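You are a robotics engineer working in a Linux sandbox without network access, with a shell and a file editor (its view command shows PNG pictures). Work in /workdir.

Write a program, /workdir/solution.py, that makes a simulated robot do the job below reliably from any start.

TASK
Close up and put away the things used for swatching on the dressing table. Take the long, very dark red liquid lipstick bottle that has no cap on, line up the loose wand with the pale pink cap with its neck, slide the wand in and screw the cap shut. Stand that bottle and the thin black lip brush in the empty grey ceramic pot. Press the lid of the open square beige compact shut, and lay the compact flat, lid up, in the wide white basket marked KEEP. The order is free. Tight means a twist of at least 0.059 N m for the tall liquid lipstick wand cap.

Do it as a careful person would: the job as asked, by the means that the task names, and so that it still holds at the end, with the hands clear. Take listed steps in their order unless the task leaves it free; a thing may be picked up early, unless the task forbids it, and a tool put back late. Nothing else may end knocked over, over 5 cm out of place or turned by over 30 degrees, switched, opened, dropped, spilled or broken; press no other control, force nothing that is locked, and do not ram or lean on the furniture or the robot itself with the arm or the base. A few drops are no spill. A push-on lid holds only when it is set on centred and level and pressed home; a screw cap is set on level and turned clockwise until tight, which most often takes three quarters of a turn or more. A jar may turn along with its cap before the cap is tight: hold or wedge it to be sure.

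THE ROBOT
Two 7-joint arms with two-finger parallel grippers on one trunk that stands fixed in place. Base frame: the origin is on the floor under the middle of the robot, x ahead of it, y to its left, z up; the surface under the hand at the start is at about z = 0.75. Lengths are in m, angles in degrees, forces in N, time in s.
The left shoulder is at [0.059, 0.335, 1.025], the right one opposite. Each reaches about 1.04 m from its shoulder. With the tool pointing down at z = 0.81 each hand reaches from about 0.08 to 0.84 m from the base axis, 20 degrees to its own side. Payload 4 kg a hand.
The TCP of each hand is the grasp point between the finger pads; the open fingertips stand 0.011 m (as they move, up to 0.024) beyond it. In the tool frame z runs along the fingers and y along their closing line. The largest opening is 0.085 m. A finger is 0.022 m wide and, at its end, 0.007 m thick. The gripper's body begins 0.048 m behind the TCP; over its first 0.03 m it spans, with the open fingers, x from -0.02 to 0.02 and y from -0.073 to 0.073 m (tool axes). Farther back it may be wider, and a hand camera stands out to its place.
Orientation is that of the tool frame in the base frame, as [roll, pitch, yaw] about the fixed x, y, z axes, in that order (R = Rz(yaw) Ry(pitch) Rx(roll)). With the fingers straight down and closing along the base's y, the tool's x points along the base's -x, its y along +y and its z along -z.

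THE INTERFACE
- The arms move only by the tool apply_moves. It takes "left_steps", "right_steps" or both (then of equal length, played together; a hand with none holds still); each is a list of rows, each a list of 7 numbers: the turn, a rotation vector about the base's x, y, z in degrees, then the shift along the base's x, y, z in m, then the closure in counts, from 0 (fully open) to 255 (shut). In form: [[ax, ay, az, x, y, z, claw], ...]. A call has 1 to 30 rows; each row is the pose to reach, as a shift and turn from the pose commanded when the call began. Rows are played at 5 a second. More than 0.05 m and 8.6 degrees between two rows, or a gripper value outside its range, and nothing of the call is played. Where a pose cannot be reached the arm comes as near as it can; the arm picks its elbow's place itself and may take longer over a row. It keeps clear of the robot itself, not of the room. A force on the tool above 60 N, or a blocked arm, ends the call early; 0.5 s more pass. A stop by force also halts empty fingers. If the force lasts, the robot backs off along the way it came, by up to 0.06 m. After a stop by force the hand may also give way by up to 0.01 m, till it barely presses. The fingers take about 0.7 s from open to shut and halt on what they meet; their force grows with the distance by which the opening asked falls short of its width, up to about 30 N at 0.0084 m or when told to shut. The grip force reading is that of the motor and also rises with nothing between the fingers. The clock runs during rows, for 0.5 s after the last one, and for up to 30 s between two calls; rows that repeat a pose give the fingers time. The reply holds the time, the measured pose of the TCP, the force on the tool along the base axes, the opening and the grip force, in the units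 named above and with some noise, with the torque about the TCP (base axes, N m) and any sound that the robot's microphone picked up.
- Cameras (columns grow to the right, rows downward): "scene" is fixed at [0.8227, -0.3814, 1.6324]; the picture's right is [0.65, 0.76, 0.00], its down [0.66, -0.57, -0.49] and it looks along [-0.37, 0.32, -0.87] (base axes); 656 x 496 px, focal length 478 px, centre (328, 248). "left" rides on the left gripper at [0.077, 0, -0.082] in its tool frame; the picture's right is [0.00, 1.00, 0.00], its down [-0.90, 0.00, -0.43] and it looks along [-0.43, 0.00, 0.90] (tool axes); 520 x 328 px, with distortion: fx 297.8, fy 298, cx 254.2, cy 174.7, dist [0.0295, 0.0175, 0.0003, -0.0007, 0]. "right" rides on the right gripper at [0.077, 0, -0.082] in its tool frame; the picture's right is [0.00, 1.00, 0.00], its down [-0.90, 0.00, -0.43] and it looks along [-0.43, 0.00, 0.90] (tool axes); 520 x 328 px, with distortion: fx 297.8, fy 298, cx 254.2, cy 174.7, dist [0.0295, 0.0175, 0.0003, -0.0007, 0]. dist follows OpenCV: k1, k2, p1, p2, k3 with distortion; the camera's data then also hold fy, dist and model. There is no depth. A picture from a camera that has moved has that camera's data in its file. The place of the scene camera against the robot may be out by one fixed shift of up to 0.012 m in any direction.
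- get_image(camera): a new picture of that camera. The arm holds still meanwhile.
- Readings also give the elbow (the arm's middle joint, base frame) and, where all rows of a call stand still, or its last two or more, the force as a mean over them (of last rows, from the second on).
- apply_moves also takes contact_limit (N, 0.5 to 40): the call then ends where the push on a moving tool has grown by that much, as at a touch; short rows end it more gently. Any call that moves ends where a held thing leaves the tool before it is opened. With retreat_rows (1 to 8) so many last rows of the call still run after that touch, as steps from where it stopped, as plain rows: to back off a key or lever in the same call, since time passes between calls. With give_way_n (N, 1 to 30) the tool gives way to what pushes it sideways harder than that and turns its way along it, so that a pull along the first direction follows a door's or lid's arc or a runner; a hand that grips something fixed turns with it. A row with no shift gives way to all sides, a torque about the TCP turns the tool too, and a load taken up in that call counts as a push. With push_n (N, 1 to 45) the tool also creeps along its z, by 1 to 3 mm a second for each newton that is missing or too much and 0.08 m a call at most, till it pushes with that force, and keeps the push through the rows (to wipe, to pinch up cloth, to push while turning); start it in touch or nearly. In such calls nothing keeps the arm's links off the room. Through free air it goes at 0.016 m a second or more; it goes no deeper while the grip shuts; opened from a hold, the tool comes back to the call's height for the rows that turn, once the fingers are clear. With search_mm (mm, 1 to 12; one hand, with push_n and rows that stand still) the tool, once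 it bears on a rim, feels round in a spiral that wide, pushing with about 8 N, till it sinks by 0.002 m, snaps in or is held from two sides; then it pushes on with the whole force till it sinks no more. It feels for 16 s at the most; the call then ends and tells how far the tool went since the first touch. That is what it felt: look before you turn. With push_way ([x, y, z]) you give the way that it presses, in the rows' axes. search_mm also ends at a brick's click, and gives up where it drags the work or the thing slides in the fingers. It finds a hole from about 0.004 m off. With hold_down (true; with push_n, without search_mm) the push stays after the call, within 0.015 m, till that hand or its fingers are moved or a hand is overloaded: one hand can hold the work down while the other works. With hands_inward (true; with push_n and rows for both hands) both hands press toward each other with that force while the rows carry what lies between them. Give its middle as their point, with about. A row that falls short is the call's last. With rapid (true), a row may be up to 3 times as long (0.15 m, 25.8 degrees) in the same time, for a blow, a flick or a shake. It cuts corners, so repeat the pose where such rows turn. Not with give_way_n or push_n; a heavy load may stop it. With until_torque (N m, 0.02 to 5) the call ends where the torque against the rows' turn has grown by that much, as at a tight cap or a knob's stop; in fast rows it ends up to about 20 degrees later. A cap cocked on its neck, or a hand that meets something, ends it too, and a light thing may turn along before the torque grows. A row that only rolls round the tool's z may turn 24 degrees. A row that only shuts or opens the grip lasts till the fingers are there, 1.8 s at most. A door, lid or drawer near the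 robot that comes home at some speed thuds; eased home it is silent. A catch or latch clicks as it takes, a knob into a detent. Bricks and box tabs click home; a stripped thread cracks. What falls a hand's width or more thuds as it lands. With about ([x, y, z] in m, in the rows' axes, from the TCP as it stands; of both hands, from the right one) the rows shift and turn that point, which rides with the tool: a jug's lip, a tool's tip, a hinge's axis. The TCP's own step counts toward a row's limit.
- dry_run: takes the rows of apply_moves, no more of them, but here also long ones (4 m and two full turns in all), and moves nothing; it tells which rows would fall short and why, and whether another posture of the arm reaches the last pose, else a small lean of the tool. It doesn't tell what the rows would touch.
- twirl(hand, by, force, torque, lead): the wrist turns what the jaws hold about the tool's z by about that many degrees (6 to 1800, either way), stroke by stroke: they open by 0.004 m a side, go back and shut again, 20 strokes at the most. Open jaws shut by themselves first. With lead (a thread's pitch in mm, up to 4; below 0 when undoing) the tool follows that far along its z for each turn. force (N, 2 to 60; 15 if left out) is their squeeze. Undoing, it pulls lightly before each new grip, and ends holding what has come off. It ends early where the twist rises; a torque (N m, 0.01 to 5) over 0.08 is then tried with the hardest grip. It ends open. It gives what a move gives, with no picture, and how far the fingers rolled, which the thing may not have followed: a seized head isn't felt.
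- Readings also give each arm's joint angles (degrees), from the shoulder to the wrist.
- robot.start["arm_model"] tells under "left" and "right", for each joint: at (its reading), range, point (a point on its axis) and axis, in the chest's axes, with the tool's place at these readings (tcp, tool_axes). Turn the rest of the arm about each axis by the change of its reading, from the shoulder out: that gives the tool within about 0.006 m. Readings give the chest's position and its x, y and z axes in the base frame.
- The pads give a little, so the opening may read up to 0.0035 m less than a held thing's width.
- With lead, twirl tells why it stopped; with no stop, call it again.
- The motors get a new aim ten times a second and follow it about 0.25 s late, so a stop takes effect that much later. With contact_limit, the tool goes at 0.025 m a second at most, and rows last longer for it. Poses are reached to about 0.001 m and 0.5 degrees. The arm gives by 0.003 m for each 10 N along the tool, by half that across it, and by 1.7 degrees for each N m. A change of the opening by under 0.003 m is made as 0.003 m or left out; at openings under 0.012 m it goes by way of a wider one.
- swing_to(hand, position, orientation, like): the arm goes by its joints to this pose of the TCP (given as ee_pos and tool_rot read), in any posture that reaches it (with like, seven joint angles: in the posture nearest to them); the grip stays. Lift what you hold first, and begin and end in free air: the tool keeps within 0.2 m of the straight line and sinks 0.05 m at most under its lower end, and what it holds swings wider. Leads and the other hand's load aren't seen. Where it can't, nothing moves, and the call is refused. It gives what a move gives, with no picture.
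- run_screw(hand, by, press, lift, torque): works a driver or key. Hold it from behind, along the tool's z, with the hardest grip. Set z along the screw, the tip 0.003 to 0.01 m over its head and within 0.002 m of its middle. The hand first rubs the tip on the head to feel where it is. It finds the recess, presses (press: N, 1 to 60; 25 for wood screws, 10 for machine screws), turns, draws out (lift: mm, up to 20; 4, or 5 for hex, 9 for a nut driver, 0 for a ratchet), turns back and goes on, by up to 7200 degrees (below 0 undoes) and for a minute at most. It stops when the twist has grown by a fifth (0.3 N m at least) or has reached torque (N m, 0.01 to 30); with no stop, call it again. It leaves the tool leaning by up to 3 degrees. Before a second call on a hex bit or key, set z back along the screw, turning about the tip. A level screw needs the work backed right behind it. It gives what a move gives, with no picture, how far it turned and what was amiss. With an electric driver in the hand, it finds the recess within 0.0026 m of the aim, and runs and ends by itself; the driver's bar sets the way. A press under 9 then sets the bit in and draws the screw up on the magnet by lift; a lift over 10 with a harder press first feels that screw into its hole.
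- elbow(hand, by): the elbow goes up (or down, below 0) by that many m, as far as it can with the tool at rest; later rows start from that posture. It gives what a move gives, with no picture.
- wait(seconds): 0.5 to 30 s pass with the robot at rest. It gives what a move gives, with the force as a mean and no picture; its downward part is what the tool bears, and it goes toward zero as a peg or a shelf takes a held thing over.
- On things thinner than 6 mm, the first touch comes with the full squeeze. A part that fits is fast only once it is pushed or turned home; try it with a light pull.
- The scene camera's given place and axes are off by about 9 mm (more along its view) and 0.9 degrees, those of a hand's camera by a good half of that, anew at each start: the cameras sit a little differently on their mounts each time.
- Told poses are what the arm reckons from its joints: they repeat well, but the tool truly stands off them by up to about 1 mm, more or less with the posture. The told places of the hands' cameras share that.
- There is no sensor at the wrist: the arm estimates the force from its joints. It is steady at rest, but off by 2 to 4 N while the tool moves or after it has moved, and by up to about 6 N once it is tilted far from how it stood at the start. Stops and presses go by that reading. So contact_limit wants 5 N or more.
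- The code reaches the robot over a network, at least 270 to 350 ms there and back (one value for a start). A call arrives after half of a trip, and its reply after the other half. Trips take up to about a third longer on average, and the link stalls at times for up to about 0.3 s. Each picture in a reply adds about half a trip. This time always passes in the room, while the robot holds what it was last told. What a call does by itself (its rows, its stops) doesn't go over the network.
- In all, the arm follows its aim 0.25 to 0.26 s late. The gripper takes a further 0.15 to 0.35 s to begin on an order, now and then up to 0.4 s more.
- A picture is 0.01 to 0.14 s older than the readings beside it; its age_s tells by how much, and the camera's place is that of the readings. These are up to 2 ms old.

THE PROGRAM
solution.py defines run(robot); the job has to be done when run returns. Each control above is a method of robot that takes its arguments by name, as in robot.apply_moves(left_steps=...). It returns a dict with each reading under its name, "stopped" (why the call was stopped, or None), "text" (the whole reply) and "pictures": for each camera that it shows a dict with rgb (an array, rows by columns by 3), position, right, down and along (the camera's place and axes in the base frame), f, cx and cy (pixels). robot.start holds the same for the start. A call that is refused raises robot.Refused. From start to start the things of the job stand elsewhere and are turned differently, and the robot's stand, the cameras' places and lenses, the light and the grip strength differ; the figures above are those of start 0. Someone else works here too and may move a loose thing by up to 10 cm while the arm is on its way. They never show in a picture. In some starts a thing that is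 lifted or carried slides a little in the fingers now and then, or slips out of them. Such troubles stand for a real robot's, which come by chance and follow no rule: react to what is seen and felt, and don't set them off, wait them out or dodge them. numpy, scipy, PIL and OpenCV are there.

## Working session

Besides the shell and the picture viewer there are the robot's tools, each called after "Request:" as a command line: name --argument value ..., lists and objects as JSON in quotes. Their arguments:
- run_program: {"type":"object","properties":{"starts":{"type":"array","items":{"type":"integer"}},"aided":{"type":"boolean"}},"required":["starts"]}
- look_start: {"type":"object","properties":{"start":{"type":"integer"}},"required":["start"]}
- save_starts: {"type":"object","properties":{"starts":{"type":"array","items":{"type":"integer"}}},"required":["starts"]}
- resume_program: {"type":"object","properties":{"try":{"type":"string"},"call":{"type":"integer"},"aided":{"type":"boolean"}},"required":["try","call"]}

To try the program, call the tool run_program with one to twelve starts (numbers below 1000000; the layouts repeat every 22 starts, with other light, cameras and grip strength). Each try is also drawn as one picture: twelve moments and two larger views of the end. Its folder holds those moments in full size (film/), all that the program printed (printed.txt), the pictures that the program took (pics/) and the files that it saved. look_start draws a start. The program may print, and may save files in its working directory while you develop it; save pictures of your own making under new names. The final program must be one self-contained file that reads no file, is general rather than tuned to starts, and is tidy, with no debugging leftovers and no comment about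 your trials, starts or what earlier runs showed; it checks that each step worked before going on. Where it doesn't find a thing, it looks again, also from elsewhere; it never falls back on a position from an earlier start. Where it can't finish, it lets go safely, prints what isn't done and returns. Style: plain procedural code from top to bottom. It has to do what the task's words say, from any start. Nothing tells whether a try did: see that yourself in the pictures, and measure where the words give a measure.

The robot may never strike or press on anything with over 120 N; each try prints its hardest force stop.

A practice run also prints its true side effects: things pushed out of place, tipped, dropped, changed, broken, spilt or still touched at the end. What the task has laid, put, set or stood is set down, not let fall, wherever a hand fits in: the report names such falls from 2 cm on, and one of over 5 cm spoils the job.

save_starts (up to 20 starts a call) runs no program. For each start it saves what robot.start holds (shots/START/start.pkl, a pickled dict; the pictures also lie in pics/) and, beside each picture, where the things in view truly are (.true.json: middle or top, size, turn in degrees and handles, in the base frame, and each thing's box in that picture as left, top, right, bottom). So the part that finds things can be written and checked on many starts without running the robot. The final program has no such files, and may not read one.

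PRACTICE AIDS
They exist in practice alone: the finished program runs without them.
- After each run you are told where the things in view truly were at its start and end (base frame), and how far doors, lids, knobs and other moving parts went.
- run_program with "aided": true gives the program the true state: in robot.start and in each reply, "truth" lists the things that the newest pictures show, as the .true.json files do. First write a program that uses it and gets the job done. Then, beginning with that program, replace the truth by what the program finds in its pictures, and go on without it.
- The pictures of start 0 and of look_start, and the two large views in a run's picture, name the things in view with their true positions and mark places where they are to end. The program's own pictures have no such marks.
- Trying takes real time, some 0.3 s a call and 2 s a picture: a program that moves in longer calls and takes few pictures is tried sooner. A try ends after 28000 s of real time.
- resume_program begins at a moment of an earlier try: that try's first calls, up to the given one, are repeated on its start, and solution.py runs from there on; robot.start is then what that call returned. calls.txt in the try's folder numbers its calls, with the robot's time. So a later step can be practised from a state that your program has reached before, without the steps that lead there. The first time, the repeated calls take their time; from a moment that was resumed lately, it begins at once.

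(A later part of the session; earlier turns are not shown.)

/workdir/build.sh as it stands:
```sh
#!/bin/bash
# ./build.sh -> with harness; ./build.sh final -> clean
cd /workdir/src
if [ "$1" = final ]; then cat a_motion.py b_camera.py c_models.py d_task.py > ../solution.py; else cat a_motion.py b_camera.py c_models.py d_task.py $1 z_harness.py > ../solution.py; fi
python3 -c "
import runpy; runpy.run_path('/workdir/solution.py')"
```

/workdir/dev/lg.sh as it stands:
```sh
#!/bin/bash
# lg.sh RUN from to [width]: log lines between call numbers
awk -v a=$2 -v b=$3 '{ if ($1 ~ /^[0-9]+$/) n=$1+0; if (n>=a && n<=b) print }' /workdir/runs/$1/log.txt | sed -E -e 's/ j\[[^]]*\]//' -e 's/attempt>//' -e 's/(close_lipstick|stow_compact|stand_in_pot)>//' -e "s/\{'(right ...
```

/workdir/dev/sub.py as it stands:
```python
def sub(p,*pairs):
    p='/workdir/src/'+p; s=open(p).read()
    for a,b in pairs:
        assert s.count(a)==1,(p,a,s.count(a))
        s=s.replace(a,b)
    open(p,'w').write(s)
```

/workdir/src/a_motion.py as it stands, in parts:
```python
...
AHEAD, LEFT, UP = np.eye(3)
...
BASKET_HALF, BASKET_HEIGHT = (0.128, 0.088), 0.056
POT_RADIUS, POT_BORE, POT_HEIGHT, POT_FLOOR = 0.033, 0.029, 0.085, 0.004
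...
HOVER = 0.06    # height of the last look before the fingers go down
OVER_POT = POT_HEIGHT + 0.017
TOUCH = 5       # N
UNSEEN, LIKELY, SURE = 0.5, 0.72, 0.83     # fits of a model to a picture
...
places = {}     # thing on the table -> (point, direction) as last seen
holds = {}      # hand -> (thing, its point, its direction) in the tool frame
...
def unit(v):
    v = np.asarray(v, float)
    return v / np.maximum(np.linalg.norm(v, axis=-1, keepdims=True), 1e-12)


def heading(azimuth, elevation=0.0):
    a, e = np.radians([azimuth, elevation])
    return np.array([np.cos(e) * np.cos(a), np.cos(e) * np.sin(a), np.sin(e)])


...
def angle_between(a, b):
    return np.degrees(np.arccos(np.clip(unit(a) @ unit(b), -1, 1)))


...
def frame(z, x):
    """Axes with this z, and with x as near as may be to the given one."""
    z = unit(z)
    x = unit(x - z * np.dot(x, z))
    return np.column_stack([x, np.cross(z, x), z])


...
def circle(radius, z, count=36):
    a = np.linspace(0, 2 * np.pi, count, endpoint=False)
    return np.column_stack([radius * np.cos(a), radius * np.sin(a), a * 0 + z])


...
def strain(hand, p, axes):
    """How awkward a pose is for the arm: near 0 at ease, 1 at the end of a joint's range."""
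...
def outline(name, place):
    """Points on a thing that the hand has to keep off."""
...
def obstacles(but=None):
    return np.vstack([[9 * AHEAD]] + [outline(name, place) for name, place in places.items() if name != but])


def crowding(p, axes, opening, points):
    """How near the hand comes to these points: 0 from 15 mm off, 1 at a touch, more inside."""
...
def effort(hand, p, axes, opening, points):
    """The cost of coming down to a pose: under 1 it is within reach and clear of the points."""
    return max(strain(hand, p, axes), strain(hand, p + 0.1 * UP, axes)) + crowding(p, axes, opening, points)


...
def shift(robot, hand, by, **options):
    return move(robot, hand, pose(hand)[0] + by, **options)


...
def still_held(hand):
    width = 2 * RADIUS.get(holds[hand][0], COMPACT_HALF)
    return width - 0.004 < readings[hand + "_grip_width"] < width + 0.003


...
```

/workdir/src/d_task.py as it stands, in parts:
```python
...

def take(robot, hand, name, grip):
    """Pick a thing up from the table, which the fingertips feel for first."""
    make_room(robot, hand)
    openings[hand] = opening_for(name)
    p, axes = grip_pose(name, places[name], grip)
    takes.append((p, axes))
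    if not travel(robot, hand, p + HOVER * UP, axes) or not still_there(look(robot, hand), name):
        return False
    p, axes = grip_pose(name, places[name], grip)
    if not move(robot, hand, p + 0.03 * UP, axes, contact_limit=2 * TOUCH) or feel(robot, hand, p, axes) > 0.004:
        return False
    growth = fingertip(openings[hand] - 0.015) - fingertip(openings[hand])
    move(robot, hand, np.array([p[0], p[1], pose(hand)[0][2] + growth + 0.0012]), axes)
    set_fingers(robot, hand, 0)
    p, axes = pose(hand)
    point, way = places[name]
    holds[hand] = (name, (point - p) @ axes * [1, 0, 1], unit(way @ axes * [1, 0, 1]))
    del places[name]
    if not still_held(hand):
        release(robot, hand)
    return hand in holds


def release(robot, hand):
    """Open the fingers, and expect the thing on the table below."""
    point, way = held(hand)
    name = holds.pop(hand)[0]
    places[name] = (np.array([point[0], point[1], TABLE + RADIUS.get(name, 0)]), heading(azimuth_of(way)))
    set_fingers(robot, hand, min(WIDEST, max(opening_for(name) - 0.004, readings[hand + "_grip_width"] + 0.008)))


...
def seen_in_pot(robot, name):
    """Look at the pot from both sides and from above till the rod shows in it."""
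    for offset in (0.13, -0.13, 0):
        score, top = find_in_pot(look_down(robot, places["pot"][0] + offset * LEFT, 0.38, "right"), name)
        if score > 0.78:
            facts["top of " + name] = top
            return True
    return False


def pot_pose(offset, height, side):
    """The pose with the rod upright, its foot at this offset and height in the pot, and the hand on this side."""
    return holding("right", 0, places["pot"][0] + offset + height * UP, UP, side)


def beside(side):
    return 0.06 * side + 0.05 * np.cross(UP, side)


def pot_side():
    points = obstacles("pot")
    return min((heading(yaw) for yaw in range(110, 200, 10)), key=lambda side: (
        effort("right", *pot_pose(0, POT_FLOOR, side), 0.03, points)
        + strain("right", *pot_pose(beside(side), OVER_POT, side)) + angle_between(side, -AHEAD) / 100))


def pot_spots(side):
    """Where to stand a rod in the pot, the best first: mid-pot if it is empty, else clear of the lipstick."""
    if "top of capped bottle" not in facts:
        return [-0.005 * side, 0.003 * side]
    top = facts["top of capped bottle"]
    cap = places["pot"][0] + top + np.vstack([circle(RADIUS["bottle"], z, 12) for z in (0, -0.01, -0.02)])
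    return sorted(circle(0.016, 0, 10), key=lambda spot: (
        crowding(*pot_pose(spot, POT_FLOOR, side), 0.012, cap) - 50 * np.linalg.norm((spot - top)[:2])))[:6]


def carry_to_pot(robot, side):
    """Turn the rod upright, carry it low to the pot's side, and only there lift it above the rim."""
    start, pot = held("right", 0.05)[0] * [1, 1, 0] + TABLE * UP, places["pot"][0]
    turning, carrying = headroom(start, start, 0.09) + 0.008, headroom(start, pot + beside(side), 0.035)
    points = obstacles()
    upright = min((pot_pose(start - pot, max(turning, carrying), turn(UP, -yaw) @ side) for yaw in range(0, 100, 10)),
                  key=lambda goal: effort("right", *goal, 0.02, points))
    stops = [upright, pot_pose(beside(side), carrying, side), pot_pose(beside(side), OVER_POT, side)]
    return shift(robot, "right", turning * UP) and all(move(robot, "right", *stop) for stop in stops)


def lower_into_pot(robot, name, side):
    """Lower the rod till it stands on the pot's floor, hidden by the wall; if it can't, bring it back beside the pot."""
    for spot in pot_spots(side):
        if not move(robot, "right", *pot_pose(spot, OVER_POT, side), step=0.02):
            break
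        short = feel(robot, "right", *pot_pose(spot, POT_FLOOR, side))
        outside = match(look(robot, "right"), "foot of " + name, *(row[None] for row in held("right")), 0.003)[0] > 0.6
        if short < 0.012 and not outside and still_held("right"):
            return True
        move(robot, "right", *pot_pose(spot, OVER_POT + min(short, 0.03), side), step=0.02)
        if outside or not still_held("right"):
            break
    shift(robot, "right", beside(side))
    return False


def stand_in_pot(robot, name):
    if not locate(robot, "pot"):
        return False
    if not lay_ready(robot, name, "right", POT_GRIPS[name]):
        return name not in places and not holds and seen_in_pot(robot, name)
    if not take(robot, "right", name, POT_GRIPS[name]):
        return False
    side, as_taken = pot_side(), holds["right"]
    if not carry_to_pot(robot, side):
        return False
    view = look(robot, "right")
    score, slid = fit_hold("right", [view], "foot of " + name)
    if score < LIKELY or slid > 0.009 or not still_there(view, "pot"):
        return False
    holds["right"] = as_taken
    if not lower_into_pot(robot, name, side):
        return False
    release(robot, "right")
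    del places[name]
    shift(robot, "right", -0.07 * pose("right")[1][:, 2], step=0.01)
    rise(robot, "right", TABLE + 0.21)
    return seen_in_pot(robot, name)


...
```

```bash
cd /workdir/dev; python3 sum.py '018*' | cut -c1-700; python3 sum.py '017*' | cut -c1-500
```

```text
018_start88 t879 Done. | hw.84/2 hb.87/9 hw.91/0 hb.96/0 hcb.97/1 focb.86/2 out.15 out.03 in0.97 fob.00/4 fob.00/3 out.16 out.07 fob.98/4 out.17 out.08 out.07 fob.00/4 out.16 out.16 out.04 in0.61 in0.78 in0.97 turned 524.0 
     ! 40:STOP(INJECTED left 0.85 compac) 40:lay 40:stow_compact 119:STOP(INJECTED right 0.69 bottl) 172:STOP(INJECTED right 0.80 cappe) 172:stand_in_pot 230:conf(pot 0.89) 262:STOP(INJECTED right 0.44 brush) 263:lower_into_pot 263:stand_in_pot 269:conf(pot 0.87) 294:STOP(the held thing left the t) 297:lower_into_pot 297:stand_in_pot 302:conf(pot 0.89) 316:STOP(the held thing left the t) 316:stand_in_pot 349:STOP(the held thing left the t) 352:lower_into_pot 352:stand_in_pot 358:conf(pot 0.90) 387:STOP(the held thing left the t) 390:lower_into_pot 390:stand_in_pot ...
018_start89 t768 Done. | hw.88/3 hb.92/4 hw.95/0 hb.97/0 hcb.98/2 focb.91/3 in0.94 fob.00/2 fob.00/4 out.03 in1.00 in0.96 turned 524.0 
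     ! 40:STOP(INJECTED left 0.72 compac) 40:lay 40:stow_compact 100:take 100:close_lipstick 142:STOP(INJECTED left 0.85 wand  ) 198:STOP(INJECTED right 0.84 cappe) 199:lower_into_pot 199:stand_in_pot 206:conf(capped bottle 0.50) 219:lay_ready 255:STOP(the held thing left the t) 255:stand_in_pot 274:STOP(the held thing left the t) 274:stand_in_pot 313:STOP(INJECTED right 0.50 brush) 314:lower_into_pot 314:stand_in_pot 
018_start91 t1186 Not done: lay the compact in the basket; stand the lipstick in the pot. | hw.79/3 hb.88/2 hw.93/0 hb.99/0 hcb.99/2 focb.00/2 in0.12 in0.06 in0.08 in0.12 in0.07 in0.07 in0.10 in0.07 in0.07 in0.12 in0.07 in0.07 in0.10 in0.07 in0.06 in0.11 in0.06 in0.07 in0.12 in0.06 
     ! 40:STOP(INJECTED left 0.49 compac) 40:lay 40:stow_compact 50:near(compact 0.78) 65:stow_compact 70:conf(basket 0.63) 85:stow_compact 105:stow_compact 124:stow_compact 143:stow_compact 162:stow_compact 181:stow_compact 209:near(bottle 0.13) 209:still_there 209:take 209:close_lipstick 250:STOP(INJECTED left 0.80 wand  ) 306:STOP(INJECTED right 0.32 cappe) 307:lower_into_pot 307:stand_in_pot 314:conf(capped bottle 0.55) 328:lay_ready 335:stand_in_pot 355:lay_ready ...
018_start94 t650 Done. | hw.89/2 hb.92/2 hw.97/0 hb.97/0 hcb.80/2 focb.97/4 in0.90 fob.99/6 out.03 in1.00 in0.95 turned 514.0 
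     ! 33:near(compact 0.03) 33:still_there 33:take 33:stow_compact 52:STOP(INJECTED left 0.76 compac) 52:lay 52:stow_compact 116:STOP(INJECTED right 0.80 bottl) 175:STOP(INJECTED right 0.76 cappe) 176:lower_into_pot 176:stand_in_pot 183:conf(capped bottle 0.00) 197:lay_ready 233:STOP(INJECTED right 0.71 brush) 233:stand_in_pot 
018_start97 t1011 Not done: stand the lipstick in the pot. | hw.91/3 hb.88/3 hw.99/1 hb.95/1 hcb.99/2 focb.97/3 in0.07 in0.07 in0.06 in0.07 in0.08 in0.06 in0.07 in0.08 in0.06 in0.07 in0.07 in0.06 in0.08 in0.08 in0.06 in0.08 in0.07 in0.06 in0.07 in0.09 
     ! 42:STOP(INJECTED left 0.68 compac) 42:lay 42:stow_compact 123:STOP(INJECTED left 0.83 wand  ) 180:STOP(INJECTED right 0.30 cappe) 181:lower_into_pot 181:stand_in_pot 188:conf(capped bottle 0.61) 201:lay_ready 208:stand_in_pot 228:lay_ready 235:stand_in_pot 254:lay_ready 261:stand_in_pot 281:lay_ready 288:stand_in_pot 307:lay_ready 314:stand_in_pot 334:lay_ready 341:stand_in_pot 360:lay_ready 367:stand_in_pot 402:STOP(INJECTED right 0.32 brush) 402:stand_in_pot ...
018_start99 t865 Not done: lay the compact in the basket. | hw.90/2 hb.88/1 hw.99/1 hb.95/0 hcb.98/2 focb.00/4 in0.97 fob.99/5 fob.00/1 out.03 in1.00 in0.98 turned 524.0 
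     ! 40:STOP(INJECTED left 0.60 compac) 40:lay 40:stow_compact 54:take 54:stow_compact 70:lay 70:stow_compact 71:lay 83:conf(basket 0.87) 94:STOP(the held thing left the t) 94:lay 94:stow_compact 102:conf(basket 0.89) 108:take 108:stow_compact 116:conf(basket 0.87) 125:STOP(the held thing left the t) 125:lay 125:stow_compact 150:stow_compact 153:conf(compact 0.90) 155:conf(basket 0.86) 173:stow_compact 227:STOP(INJECTED right 0.38 bottl) ...
017_start68 t498 Done. | hw.84/1 hb.88/2 hw.95/1 hb.96/0 hcb.99/1 focb.98/5 out.03 in0.99 fob.97/3 out.03 in0.98 turned 524.0 
     ! 30:conf(basket 0.86) 151:STOP(the held thing left the t) 151:stand_in_pot 
017_start74 t526 Done. | hw.84/2 hb.82/1 hw.93/1 hb.88/0 hcb.00/1 focb.94/4 out.03 in0.98 fob.00/4 out.03 in0.98 turned 524.0 
     ! 76:near(bottle 0.04) 76:still_there 76:take 76:close_lipstick 
017_start75 t534 Done. | hw.90/2 hb.94/2 hw.96/1 hb.99/0 hcb.98/1 focb.99/7 out.03 in0.99 fob.00/5 out.03 in0.79 turned 524.0 
     ! 32:conf(basket 0.89) 35:near(compact 0.80) 40:STOP(the held thing left the t) 41:take 41:stow_compact 50:conf(basket 0.86) 
017_start78 t635 Done. | hw.89/2 hb.88/3 hw.97/1 hb.92/0 hcb.97/2 focb.93/5 out.03 in0.97 fob.98/3 out.03 in1.00 turned 523.0 
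     ! 40:STOP(the held thing left the t) 40:lay 40:stow_compact 51:near(compact 0.12) 51:still_there 51:take 51:stow_compact 202:conf(pot 0.87) 234:STOP(the held thing left the t) 234:stand_in_pot 239:conf(pot 0.88) 
017_start79 t492 Done. | hw.83/2 hb.83/0 hw.92/1 hb.92/0 hcb.98/2 focb.96/3 out.03 in0.91 fob.00/3 out.03 in0.83 turned 524.0 
     !  
017_start81 t484 Done. | hw.92/1 hb.92/2 hw.00/1 hb.96/1 hcb.99/1 focb.96/5 out.03 in0.99 fob.96/3 out.03 in0.90 turned 524.0 
     ! 36:take 36:stow_compact 184:conf(pot 0.88) 
017_start82 t468 Done. | hw.90/3 hb.87/2 hw.97/0 hb.94/1 hcb.97/2 focb.99/3 out.03 in0.98 fob.00/5 out.03 in0.96 turned 523.0 
     !  
017_start83 t489 Done. | hw.91/4 hb.91/5 hw.97/1 hb.95/0 hcb.96/2 focb.98/6 out.03 in1.00 fob.00/6 out.03 in0.76 in0.95 turned 524.0 
     ! 51:conf(basket 0.73) 171:conf(pot 0.88) 
017_start85 t669 Done. | hw.91/1 hb.93/5 hw.96/0 hb.98/0 hcb.98/1 focb.96/7 focb.97/8 focb.97/5 out.03 in1.00 fob.00/4 out.03 in0.77 in0.77 in0.72 in0.91 turned 523.0 
     ! 33:near(compact 0.73) 157:stand_in_pot 185:stand_in_pot 212:near(pot 0.66) 225:conf(pot 0.88) 271:stand_in_pot 274:conf(pot 0.86) 290:lay_ready 
017_start86 t528 Done. | hw.91/1 hb.92/2 hw.98/1 hb.94/0 hcb.97/1 focb.95/5 out.03 in0.99 fob.49/5 fob.99/3 out.03 in0.96 turned 524.0 
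     ! 203:stand_in_pot 
```

```bash
cd /workdir/runs; for r in 015* 016* 017* 018*; do grep -B3 -A1 "the held thing left" $r/log.txt | grep -v "^ *=" | sed -E -e 's/ j\[[^]]*\]//' -e 's/attempt>//' -e 's/ F\[[^]]*\]//' -e "s/\{[^}]*\}//" -e 's/stopped in row//' | grep -B1 "held thing left" | cut -c1-210 | sed "s/^/$r /"; done | grep -v -- "--$"
```

```text
015_start14 352 t834  r stand_in_pot>travel>rise p[0.4434,-0.3389,0.8125] w0.0065/40.1   brush((0.441,-0.302,0.789),4.0,90)
015_start14 353 t839  r stand_in_pot>travel p[0.6178,-0.316,0.9543] w0.0/32.4 STOP: 17 (right hand): the held thing left the tool  brush((0.539,-0.35,0.753),-120.0,90)
015_start18  38 t92  l stow_compact>take>set_fingers p[0.652,-0.1263,0.7692] w0.068/21.1   cmp((0.65,-0.124,0.754),118.0,0)
015_start18  39 t95  l stow_compact>lay>travel>rise p[0.6526,-0.1261,0.8596] w0.0/15.3 STOP: 5 (left hand): the held thing left the tool;   cmp((0.651,-0.129,0.754),105.0,0)
015_start18  95 t194  r close_lipstick>travel>rise p[0.4864,0.1494,0.7932] w0.0167/0.4   bot((0.484,0.15,0.773),-90.0,90)
015_start18  96 t195  r close_lipstick>travel p[0.4875,0.1463,0.7933] w0.0/16.9 STOP: 1 (right hand): the held thing left the tool;  bot((0.485,0.146,0.759),-90.0,90)
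015_start2  91 t177  l close_lipstick>travel>rise p[0.4969,0.2327,0.7934] w0.0168/44.7   wand((0.536,0.256,0.775),-59.0,90)
015_start2  92 t178  l close_lipstick>travel p[0.4755,0.1554,0.8198] w0.0/36.0 STOP: 5 (left hand): the held thing left the tool;   wand((0.55,0.168,0.759),82.0,90)
015_start2 394 t966  r stand_in_pot>take>set_fingers p[0.4909,-0.0758,0.7767] w0.0168/44.8   bot((0.542,-0.104,0.759),-119.0,90) wand((0.53,-0.097,0.759),-114.0,90)
015_start2 395 t967  r stand_in_pot>travel>rise p[0.4913,-0.0755,0.8128] w0.0/34.6 STOP: 2 (right hand): the held thing left the tool;  bot((0.542,-0.105,0.758),-121.0,90) wand((0.531,-0.099,0.758),-120.0,90)
016_start14  82 t173  r close_lipstick>travel>rise p[0.436,0.0503,0.7927] w0.0168/40.9   bot((0.434,0.05,0.776),-90.0,90)
016_start14  83 t175  r close_lipstick>travel p[0.4854,-0.0524,0.8068] w0.0/33.1 STOP: 9 (right hand): the held thing left the tool;  bot((0.48,-0.005,0.759),-109.0,90)
016_start70 165 t391  r stand_in_pot>take>set_fingers p[0.472,-0.0237,0.7773] w0.0166/30.9   bot((0.522,-0.053,0.759),-120.0,90) wand((0.51,-0.046,0.759),-120.0,90)
016_start70 166 t392  r stand_in_pot>carry_to_pot p[0.4722,-0.0243,0.8352] w0.0/21.6 STOP: 4 (right hand): the held thing left the tool;  bot((0.519,-0.053,0.758),-119.0,90) wand((0.507,-0.046,0.758),61.0,90)
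016_start72  92 t189  r close_lipstick>screw_cap p[0.5022,-0.1257,0.8114] w0.0168/0.2   bot((0.504,-0.112,0.794),168.0,29) wand((0.504,-0.104,0.808),-111.0,29)
016_start72  93 t190  r close_lipstick>screw_cap p[0.5034,-0.126,0.8114] w0.0/29.2 STOP: 1 (right hand): the held thing left the tool;  bot((0.507,-0.096,0.758),175.0,90) wand((0.508,-0.08,0.758),175.0,90)
016_start77  39 t93  l stow_compact>lay>travel>rise p[0.3424,0.0216,0.8428] w0.0679/40.6   cmp((0.342,0.02,0.83),87.0,0)
016_start77  40 t96  l stow_compact>lay>travel p[0.422,0.0363,0.8427] w0.0/1.4 STOP: 5 (left hand): the held thing left the tool;   cmp((0.382,0.024,0.754),101.0,0)
016_start77  56 t125  l stow_compact>take>set_fingers p[0.3809,0.0267,0.7671] w0.0679/40.3  
016_start77  57 t127  l stow_compact>lay>travel>rise p[0.3817,0.0261,0.843] w0.0073/1.8 STOP: 4 (left hand): the held thing left the tool;   cmp((0.377,0.032,0.754),84.0,0)
016_start77 116 t241  r close_lipstick>travel>rise p[0.3843,0.1009,0.792] w0.0168/41.1   bot((0.383,0.101,0.775),-89.0,90)
016_start77 117 t245  r close_lipstick>travel p[0.4612,-0.1159,0.8136] w0.0/33.3 STOP: 13 (right hand): the held thing left the tool  bot((0.553,-0.14,0.759),-104.0,90)
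016_start77 149 t312  l close_lipstick>travel>rise p[0.4393,0.2938,0.7934] w0.0168/41.3   wand((0.438,0.248,0.775),179.0,90)
016_start77 150 t314  l close_lipstick>travel p[0.3919,0.1625,0.8295] w0.0/31.3 STOP: 8 (left hand): the held thing left the tool;   wand((0.391,0.148,0.759),35.0,90)
016_start77 202 t432  l close_lipstick>travel>rise p[0.4128,0.2432,0.7938] w0.0168/41.3   wand((0.412,0.197,0.776),0.0,90)
016_start77 203 t435  l close_lipstick>travel p[0.3735,0.1242,0.8338] w0.0/32.6 STOP: 8 (left hand): the held thing left the tool;   wand((0.373,0.1,0.759),-145.0,90)
017_start68 150 t346  r stand_in_pot>take>set_fingers p[0.49,-0.0748,0.777] w0.0169/31.4   bot((0.54,-0.104,0.759),-120.0,90) wand((0.529,-0.097,0.759),60.0,90)
017_start68 151 t347  r stand_in_pot>carry_to_pot p[0.4896,-0.0748,0.8031] w0.0/25.4 STOP: 2 (right hand): the held thing left the tool;  bot((0.54,-0.103,0.758),-119.0,90) wand((0.529,-0.097,0.758),61.0,90)
017_start75  39 t94  l stow_compact>take p[0.3437,-0.0166,0.7676] w0.0824/0.1  
017_start75  40 t96  l stow_compact>take>set_fingers p[0.3435,-0.0183,0.7743] w0.0/35.8 STOP: 1 (left hand): the held thing left the tool;  
017_start78  39 t92  l stow_compact>lay>travel>rise p[0.4591,-0.073,0.8432] w0.068/36.9   cmp((0.458,-0.074,0.83),134.0,0)
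017_start78  40 t94  l stow_compact>lay>travel p[0.4852,-0.0377,0.8435] w0.0332/1.3 STOP: 4 (left hand): the held thing left the tool;   cmp((0.47,-0.055,0.754),147.0,0)
017_start78 233 t533  r stand_in_pot>carry_to_pot><genexpr> p[0.3864,-0.1493,0.8894] w0.0067/36.4   brush((0.407,-0.161,0.851),62.0,1)
017_start78 234 t536  r stand_in_pot>carry_to_pot><genexpr> p[0.5555,-0.1529,0.8829] w0.0/29.5 STOP: 9 (right hand): the held thing left the tool;  brush((0.598,-0.174,0.753),79.0,90)
018_start88 293 t632  r stand_in_pot>lower_into_pot p[0.7289,-0.2794,0.9645] w0.0067/37.7   brush((0.756,-0.303,0.932),-126.0,27)
018_start88 294 t634  r stand_in_pot>lower_into_pot>feel p[0.7292,-0.2747,0.9432] w0.0/30.4 STOP: 5 (right hand): the held thing left the tool;  brush((0.645,-0.355,0.753),57.0,90)
018_start88 315 t668  r stand_in_pot>carry_to_pot p[0.5936,-0.3648,0.8027] w0.0/1.8   brush((0.625,-0.386,0.758),-120.0,92)
018_start88 316 t670  r stand_in_pot>carry_to_pot><genexpr> p[0.5903,-0.3673,0.8025] w0.0/30.4 STOP: 1 (right hand): the held thing left the tool;  brush((0.625,-0.387,0.753),-121.0,90)
018_start88 348 t728  r stand_in_pot>lower_into_pot p[0.7289,-0.2779,0.9645] w0.0067/37.2   brush((0.757,-0.303,0.932),21.0,30)
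018_start88 349 t730  r stand_in_pot>lower_into_pot>feel p[0.7297,-0.2746,0.9469] w0.0/30.7 STOP: 4 (right hand): the held thing left the tool;  brush((0.631,-0.374,0.762),110.0,83)
018_start88 386 t807  r stand_in_pot>lower_into_pot p[0.7303,-0.2799,0.9668] w0.0067/37.4   brush((0.758,-0.303,0.933),-171.0,26)
018_start88 387 t809  r stand_in_pot>lower_into_pot>feel p[0.7301,-0.2747,0.9429] w0.0/30.9 STOP: 5 (right hand): the held thing left the tool;  brush((0.686,-0.456,0.755),15.0,91)
018_start89 254 t564  r stand_in_pot>carry_to_pot p[0.388,-0.288,0.8028] w0.0064/34.6   brush((0.388,-0.25,0.779),1.0,90)
018_start89 255 t566  r stand_in_pot>carry_to_pot><genexpr> p[0.3891,-0.2816,0.8508] w0.0/27.6 STOP: 6 (right hand): the held thing left the tool;  brush((0.391,-0.255,0.753),2.0,90)
018_start89 273 t604  r stand_in_pot>carry_to_pot p[0.3925,-0.2919,0.8028] w0.0/2.0   brush((0.391,-0.254,0.757),3.0,92)
018_start89 274 t605  r stand_in_pot>carry_to_pot><genexpr> p[0.3929,-0.292,0.808] w0.0/26.1 STOP: 1 (right hand): the held thing left the tool;  brush((0.391,-0.253,0.753),3.0,90)
018_start99  93 t195  r stow_compact>take>set_fingers p[0.4346,0.0033,0.7702] w0.068/34.7   cmp((0.435,0.0,0.754),91.0,0)
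018_start99  94 t197  r stow_compact>lay>travel>rise p[0.4349,0.0028,0.8458] w0.046/2.0 STOP: 4 (right hand): the held thing left the tool;  cmp((0.435,-0.002,0.754),90.0,0)
018_start99 124 t256  r stow_compact>take>set_fingers p[0.4235,-0.0493,0.7705] w0.068/34.1   cmp((0.423,-0.053,0.754),91.0,0)
018_start99 125 t258  r stow_compact>lay>travel>rise p[0.4231,-0.0499,0.8463] w0.0571/0.1 STOP: 4 (right hand): the held thing left the tool;  cmp((0.417,-0.045,0.754),62.0,0)
018_start99 368 t790  r stand_in_pot>carry_to_pot><genexpr> p[0.4233,-0.2396,0.8889] w0.0/2.0   brush((0.401,-0.213,0.76),42.0,84)
018_start99 369 t791  r stand_in_pot>carry_to_pot><genexpr> p[0.4313,-0.2472,0.8873] w0.0/26.4 STOP: 1 (right hand): the held thing left the tool;  brush((0.405,-0.219,0.753),39.0,90)
```

```bash
cd /workdir/runs; ls 018_start89 | grep -v pkl; tail -3 018_start89/calls.txt; cd ../dev; ./lg.sh 018_start88 160 200 200
```

```text
calls.txt
film
film.png
log.txt
pics
printed.txt
solution.py
360 763.3 s apply_moves
361 763.6 s get_image
362 768.4 s apply_moves
160 PIC right lay_ready>LOC 
 = best_of (.,(capped bottle)) -> (.9985,([.5316,-.1289,.7585],[-.8637,.5041,.0]),capped bottle) 
 = lay_ready (.,capped bottle,right,(.0980,-1,40)) -> True 
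161 t378 r take>travel p[.4404,-.0753,.88] F[-.1,1.7,-.2] w.0323/.3 
162 t379 r take>travel p[.4404,-.0765,.8344] F[.8,.9,.3] w.0323/.0 
163 PIC right take 
 = fit_near (.,capped bottle,([.5316,-.1289,.7585],[-.8637,.5041,.0])) -> (.9971,([.5326,-.1282,.7585],[-.8637,.5041,.0]))
 = still_there (.,capped bottle) -> True 
164 t382 r take p[.4408,-.0738,.8051] F[.2,2.0,.0] w.0323/.0 
165 t384 r take>feel p[.4407,-.0746,.7843] F[-.7,1.2,-.3] w.0323/.0 
166 t386 r take>feel p[.4409,-.0746,.775] F[-.7,1.4,1.5] w.0323/.1 STOP:F7 
 = feel (.,right,[.4411,-.0747,.775],.) -> .0000 
167 t387 r take p[.4411,-.0749,.7772] F[.8,.9,-1.2] w.0323/.0 
168 t389 r take>set_fingers p[.4412,-.0749,.7774] F[.8,.2,-1.2] w.0168/38.0 bot((.491,-.103,.759),-120.0,90) wand((.48,-.096,.759),-120.0,90)
 = take (.,right,capped bottle,(.0980,-1,40)) -> True 
169 t390 r carry_to_pot p[.4408,-.0756,.803] F[.7,1.4,-.9] w.0168/37.8 bot((.491,-.103,.784),-120.0,90) wand((.48,-.097,.784),-120.0,90)
170 t396 r carry_to_pot><genexpr> p[.4679,-.111,.8809] F[-.1,2.6,-.8] w.0168/37.9 bot((.488,-.111,.823),113.0,12) wand((.486,-.114,.836),-28.0,12)
171 t397 r carry_to_pot><genexpr> p[.4737,-.0936,.8816] F[.0,1.2,-1.0] w.0168/37.9 bot((.489,-.102,.823),122.0,0) wand((.489,-.102,.837),-19.0,0)
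172 t404 r carry_to_pot><genexpr> p[.6016,-.2544,.8759] F[-.2,2.3,.8] w.0/30.5 STOP:INJECTED right .80 capped bottle bot((.609,-.296,.761),29.0,87) wand((.618,-.306,.762),-141.0,87)
 = stand_in_pot (.,capped bottle) -> False 
173 t406 r free_hands>release>set_fingers p[.6016,-.2543,.8759] F[-.4,2.3,.7] w.0279/.0 bot((.573,-.326,.758),-138.0,90) wand((.582,-.336,.758),-138.0,90)
174 t407 r free_hands>park>travel>rise p[.6015,-.2541,.8805] F[-1.1,.1,-.1] w.0279/.1 
175 t412 r free_hands>park>travel p[.4483,-.3611,.9815] F[.9,2.1,-1.2] w.0279/.0 
176 t414 r free_hands>park>travel p[.4199,-.3802,1.0] F[.2,.2,-.5] w.0279/.0 
177 t416 r LOC>travel p[.6352,-.2951,.9722] F[.1,.8,.3] w.0853/.0 
178 PIC right LOC 
 = best_of (.,(pot)) -> (.9534,([.7308,-.295,.75],[.987,.1606,.0]),pot) 
179 t418 r lay_ready>LOC>travel p[.6135,-.3053,.9235] F[.1,.5,.2] w.0853/.0 
180 PIC right lay_ready>LOC 
 = best_of (.,(capped bottle)) -> (1.0000,([.5402,-.2918,.7585],[.6691,-.7431,.0]),capped bottle) 
181 t420 r lay_ready>LOC>travel p[.5409,-.3319,.9239] F[-.1,.8,-.6] w.0853/.1 
182 PIC right lay_ready>LOC 
 = best_of (.,(capped bottle)) -> (1.0000,([.5401,-.2912,.7585],[.6663,-.7456,.0]),capped bottle) 
183 t424 r lay_ready>take>travel p[.5708,-.3242,.8794] F[.8,.4,-1.4] w.0315/.2 
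184 t425 r lay_ready>take>travel p[.57,-.3247,.8328] F[1.2,1.7,1.0] w.0315/.1 
185 PIC right lay_ready>take 
 = fit_near (.,capped bottle,([.5401,-.2912,.7585],[.6663,-.7456,.0])) -> (.9976,([.5405,-.2901,.7585],[.6635,-.7481,.0]))
 = still_there (.,capped bottle) -> True 
186 t428 r lay_ready>take p[.5703,-.3243,.8038] F[.9,.8,-1.7] w.0315/.1 
187 t429 r lay_ready>take>feel p[.5697,-.3234,.7822] F[1.1,-.2,-.7] w.0315/.0 
188 t432 r lay_ready>take>feel p[.5699,-.3231,.7731] F[1.5,-.4,-.9] w.0315/.0 STOP:F8 
 = feel (.,right,[.5703,-.3237,.7734],.) -> -.0003 
189 t433 r lay_ready>take p[.5711,-.3241,.7755] F[.4,-.2,-1.7] w.0315/.2 
190 t435 r lay_ready>take>set_fingers p[.571,-.3239,.7755] F[.3,.6,-2.1] w.0168/37.3 bot((.574,-.326,.759),-139.0,90) wand((.583,-.336,.758),-138.0,90)
 = take (.,right,capped bottle,(.0450,1,0)) -> True 
 = free_place (capped bottle,.) -> ([.4585,-.0541,.7585],[.5,-.866,.0]) 
191 t436 r lay_ready>lay_aside>lay>travel>rise p[.5709,-.3243,.8002] F[1.0,.1,-.9] w.0168/37.4 bot((.574,-.326,.783),-139.0,90) wand((.582,-.336,.783),-138.0,90)
192 t440 r lay_ready>lay_aside>lay>travel p[.481,-.0934,.7992] F[1.2,.5,-2.0] w.0168/37.8 bot((.483,-.095,.782),-150.0,90) wand((.49,-.107,.782),-149.0,90)
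193 t441 r lay_ready>lay_aside>lay>feel p[.4813,-.0937,.7847] F[-.4,.3,-.4] w.0168/37.8 bot((.483,-.096,.768),-151.0,90) wand((.49,-.107,.768),-149.0,90)
194 t444 r lay_ready>lay_aside>lay>feel p[.4819,-.0936,.7752] F[1.3,1.6,.3] w.0168/37.8 STOP:F8 bot((.484,-.095,.759),-150.0,90) wand((.49,-.107,.758),-149.0,90)
 = feel (.,right,[.4813,-.0936,.7755],.) -> -.0003 
195 t445 r lay_ready>lay_aside>lay p[.482,-.0936,.7764] F[.7,2.2,-1.3] w.0168/37.2 bot((.484,-.096,.759),-151.0,90) wand((.49,-.107,.759),-149.0,90)
196 t446 r lay_ready>lay_aside>lay>release>set_fingers p[.482,-.0935,.7765] F[1.0,.5,-1.4] w.0283/.0 bot((.484,-.095,.758),-151.0,90) wand((.49,-.107,.758),-151.0,90)
197 t448 r lay_ready>lay_aside>lay p[.481,-.0937,.8367] F[.7,1.7,-1.1] w.0283/.1 
 = lay (.,right,([.4585,-.0541,.7585],[.5,-.866,.0])) -> True 
 = lay_ready (.,capped bottle,right,(.0980,-1,40)) -> True 
198 t450 r take>travel>rise p[.4817,-.0942,.8794] F[.1,1.1,-2.6] w.0323/.1 
199 t455 r take>travel p[.5056,-.1343,.8803] F[1.0,1.7,-.3] w.0323/.0 
200 t457 r take>travel p[.5116,-.1457,.8802] F[2.2,.5,.3] w.0323/.0 
```

```bash
cd /workdir/dev; python3 - <<'E'
from sub import sub
sub('a_motion.py',
('''OVER_POT = POT_HEIGHT + 0.017
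''','''OVER_POT = {"capped bottle": 0.102, "brush": 0.122}    # foot heights that clear the rim, and the lipstick in the pot
'''))
sub('d_task.py',
('if score > 0.78:','if score > SURE:'),
('''def pot_side():
    points = obstacles("pot")
    return min((heading(yaw) for yaw in range(110, 200, 10)), key=lambda side: (
        effort("right", *pot_pose(0, POT_FLOOR, side), 0.03, points)
        + strain("right", *pot_pose(beside(side), OVER_POT, side)) + angle_between(side, -AHEAD) / 100))
''','''def pot_side(name):
    points = obstacles("pot")
    return min((heading(yaw) for yaw in range(110, 200, 10)), key=lambda side: (
        effort("right", *pot_pose(0, POT_FLOOR, side), 0.03, points)
        + strain("right", *pot_pose(beside(side), OVER_POT[name], side)) + angle_between(side, -AHEAD) / 100))
'''),
('''    """Where to stand a rod in the pot, the best first: mid-pot if it is empty, else clear of the lipstick."""
    if "top of capped bottle" not in facts:
        return [-0.005 * side, 0.003 * side]
''','''    """Where to stand a rod, the best first: clear of the lipstick, and off the far half, which a handle may overhang."""
    if "top of capped bottle" not in facts:
        return [0.008 * LEFT - 0.005 * AHEAD, -0.005 * AHEAD]
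'''),
('''    return sorted(circle(0.016, 0, 10), key=lambda spot: (
        crowding(*pot_pose(spot, POT_FLOOR, side), 0.012, cap) - 50 * np.linalg.norm((spot - top)[:2])))[:6]
''','''    return sorted((0.016 * heading(yaw) for yaw in range(90, 271, 20)), key=lambda spot: (
        crowding(*pot_pose(spot, POT_FLOOR, side), 0.012, cap) - 50 * np.linalg.norm((spot - top)[:2])))[:4]
'''),
('def carry_to_pot(robot, side):','def carry_to_pot(robot, name, side):'),
('pot_pose(beside(side), OVER_POT, side)]','pot_pose(beside(side), OVER_POT[name], side)]'),
('*pot_pose(spot, OVER_POT, side), step','*pot_pose(spot, OVER_POT[name], side), step'),
('OVER_POT + min(short, 0.03)','OVER_POT[name] + min(short, 0.03)'),
('''    side, as_taken = pot_side(), holds["right"]
    if not carry_to_pot(robot, side):
''','''    side, as_taken, from_above = pot_side(name), holds["right"], places["pot"]
    if not carry_to_pot(robot, name, side):
'''),
('''    holds["right"] = as_taken
''','''    holds["right"], places["pot"] = as_taken, from_above
'''),
('''def take(robot, hand, name, grip):''','''def out_from_rim(name, place):
    """The level shift that brings a thing beside the basket out from under its flared rim."""
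    if "basket" in places:
        axes = frame(UP, places["basket"][1])[:, :2]
        local = (outline(name, place) - places["basket"][0]) @ axes
        depths = np.add(BASKET_HALF, 0.008) - abs(local)
        depth = depths[(depths > 0).all(axis=1)].max(axis=0, initial=0)
        if depth.min() < 0.03:
            return (axes * depth * np.sign(local.mean(axis=0)))[:, np.argmin(depth)]
    return np.zeros(3)


def take(robot, hand, name, grip):'''),
('''    point, way = places[name]
    holds[hand] = (name, (point - p) @ axes * [1, 0, 1], unit(way @ axes * [1, 0, 1]))
    del places[name]
    if not still_held(hand):
        release(robot, hand)
    return hand in holds
''','''    point, way = places.pop(name)
    holds[hand] = (name, (point - p) @ axes * [1, 0, 1], unit(way @ axes * [1, 0, 1]))
    if not still_held(hand):
        release(robot, hand)
        return False
    away = out_from_rim(name, (point, way))
    return not away.any() or shift(robot, hand, away + 0.003 * UP, step=0.005)
'''))
E
cd ..; ./build.sh
```

```text
(no output)
```

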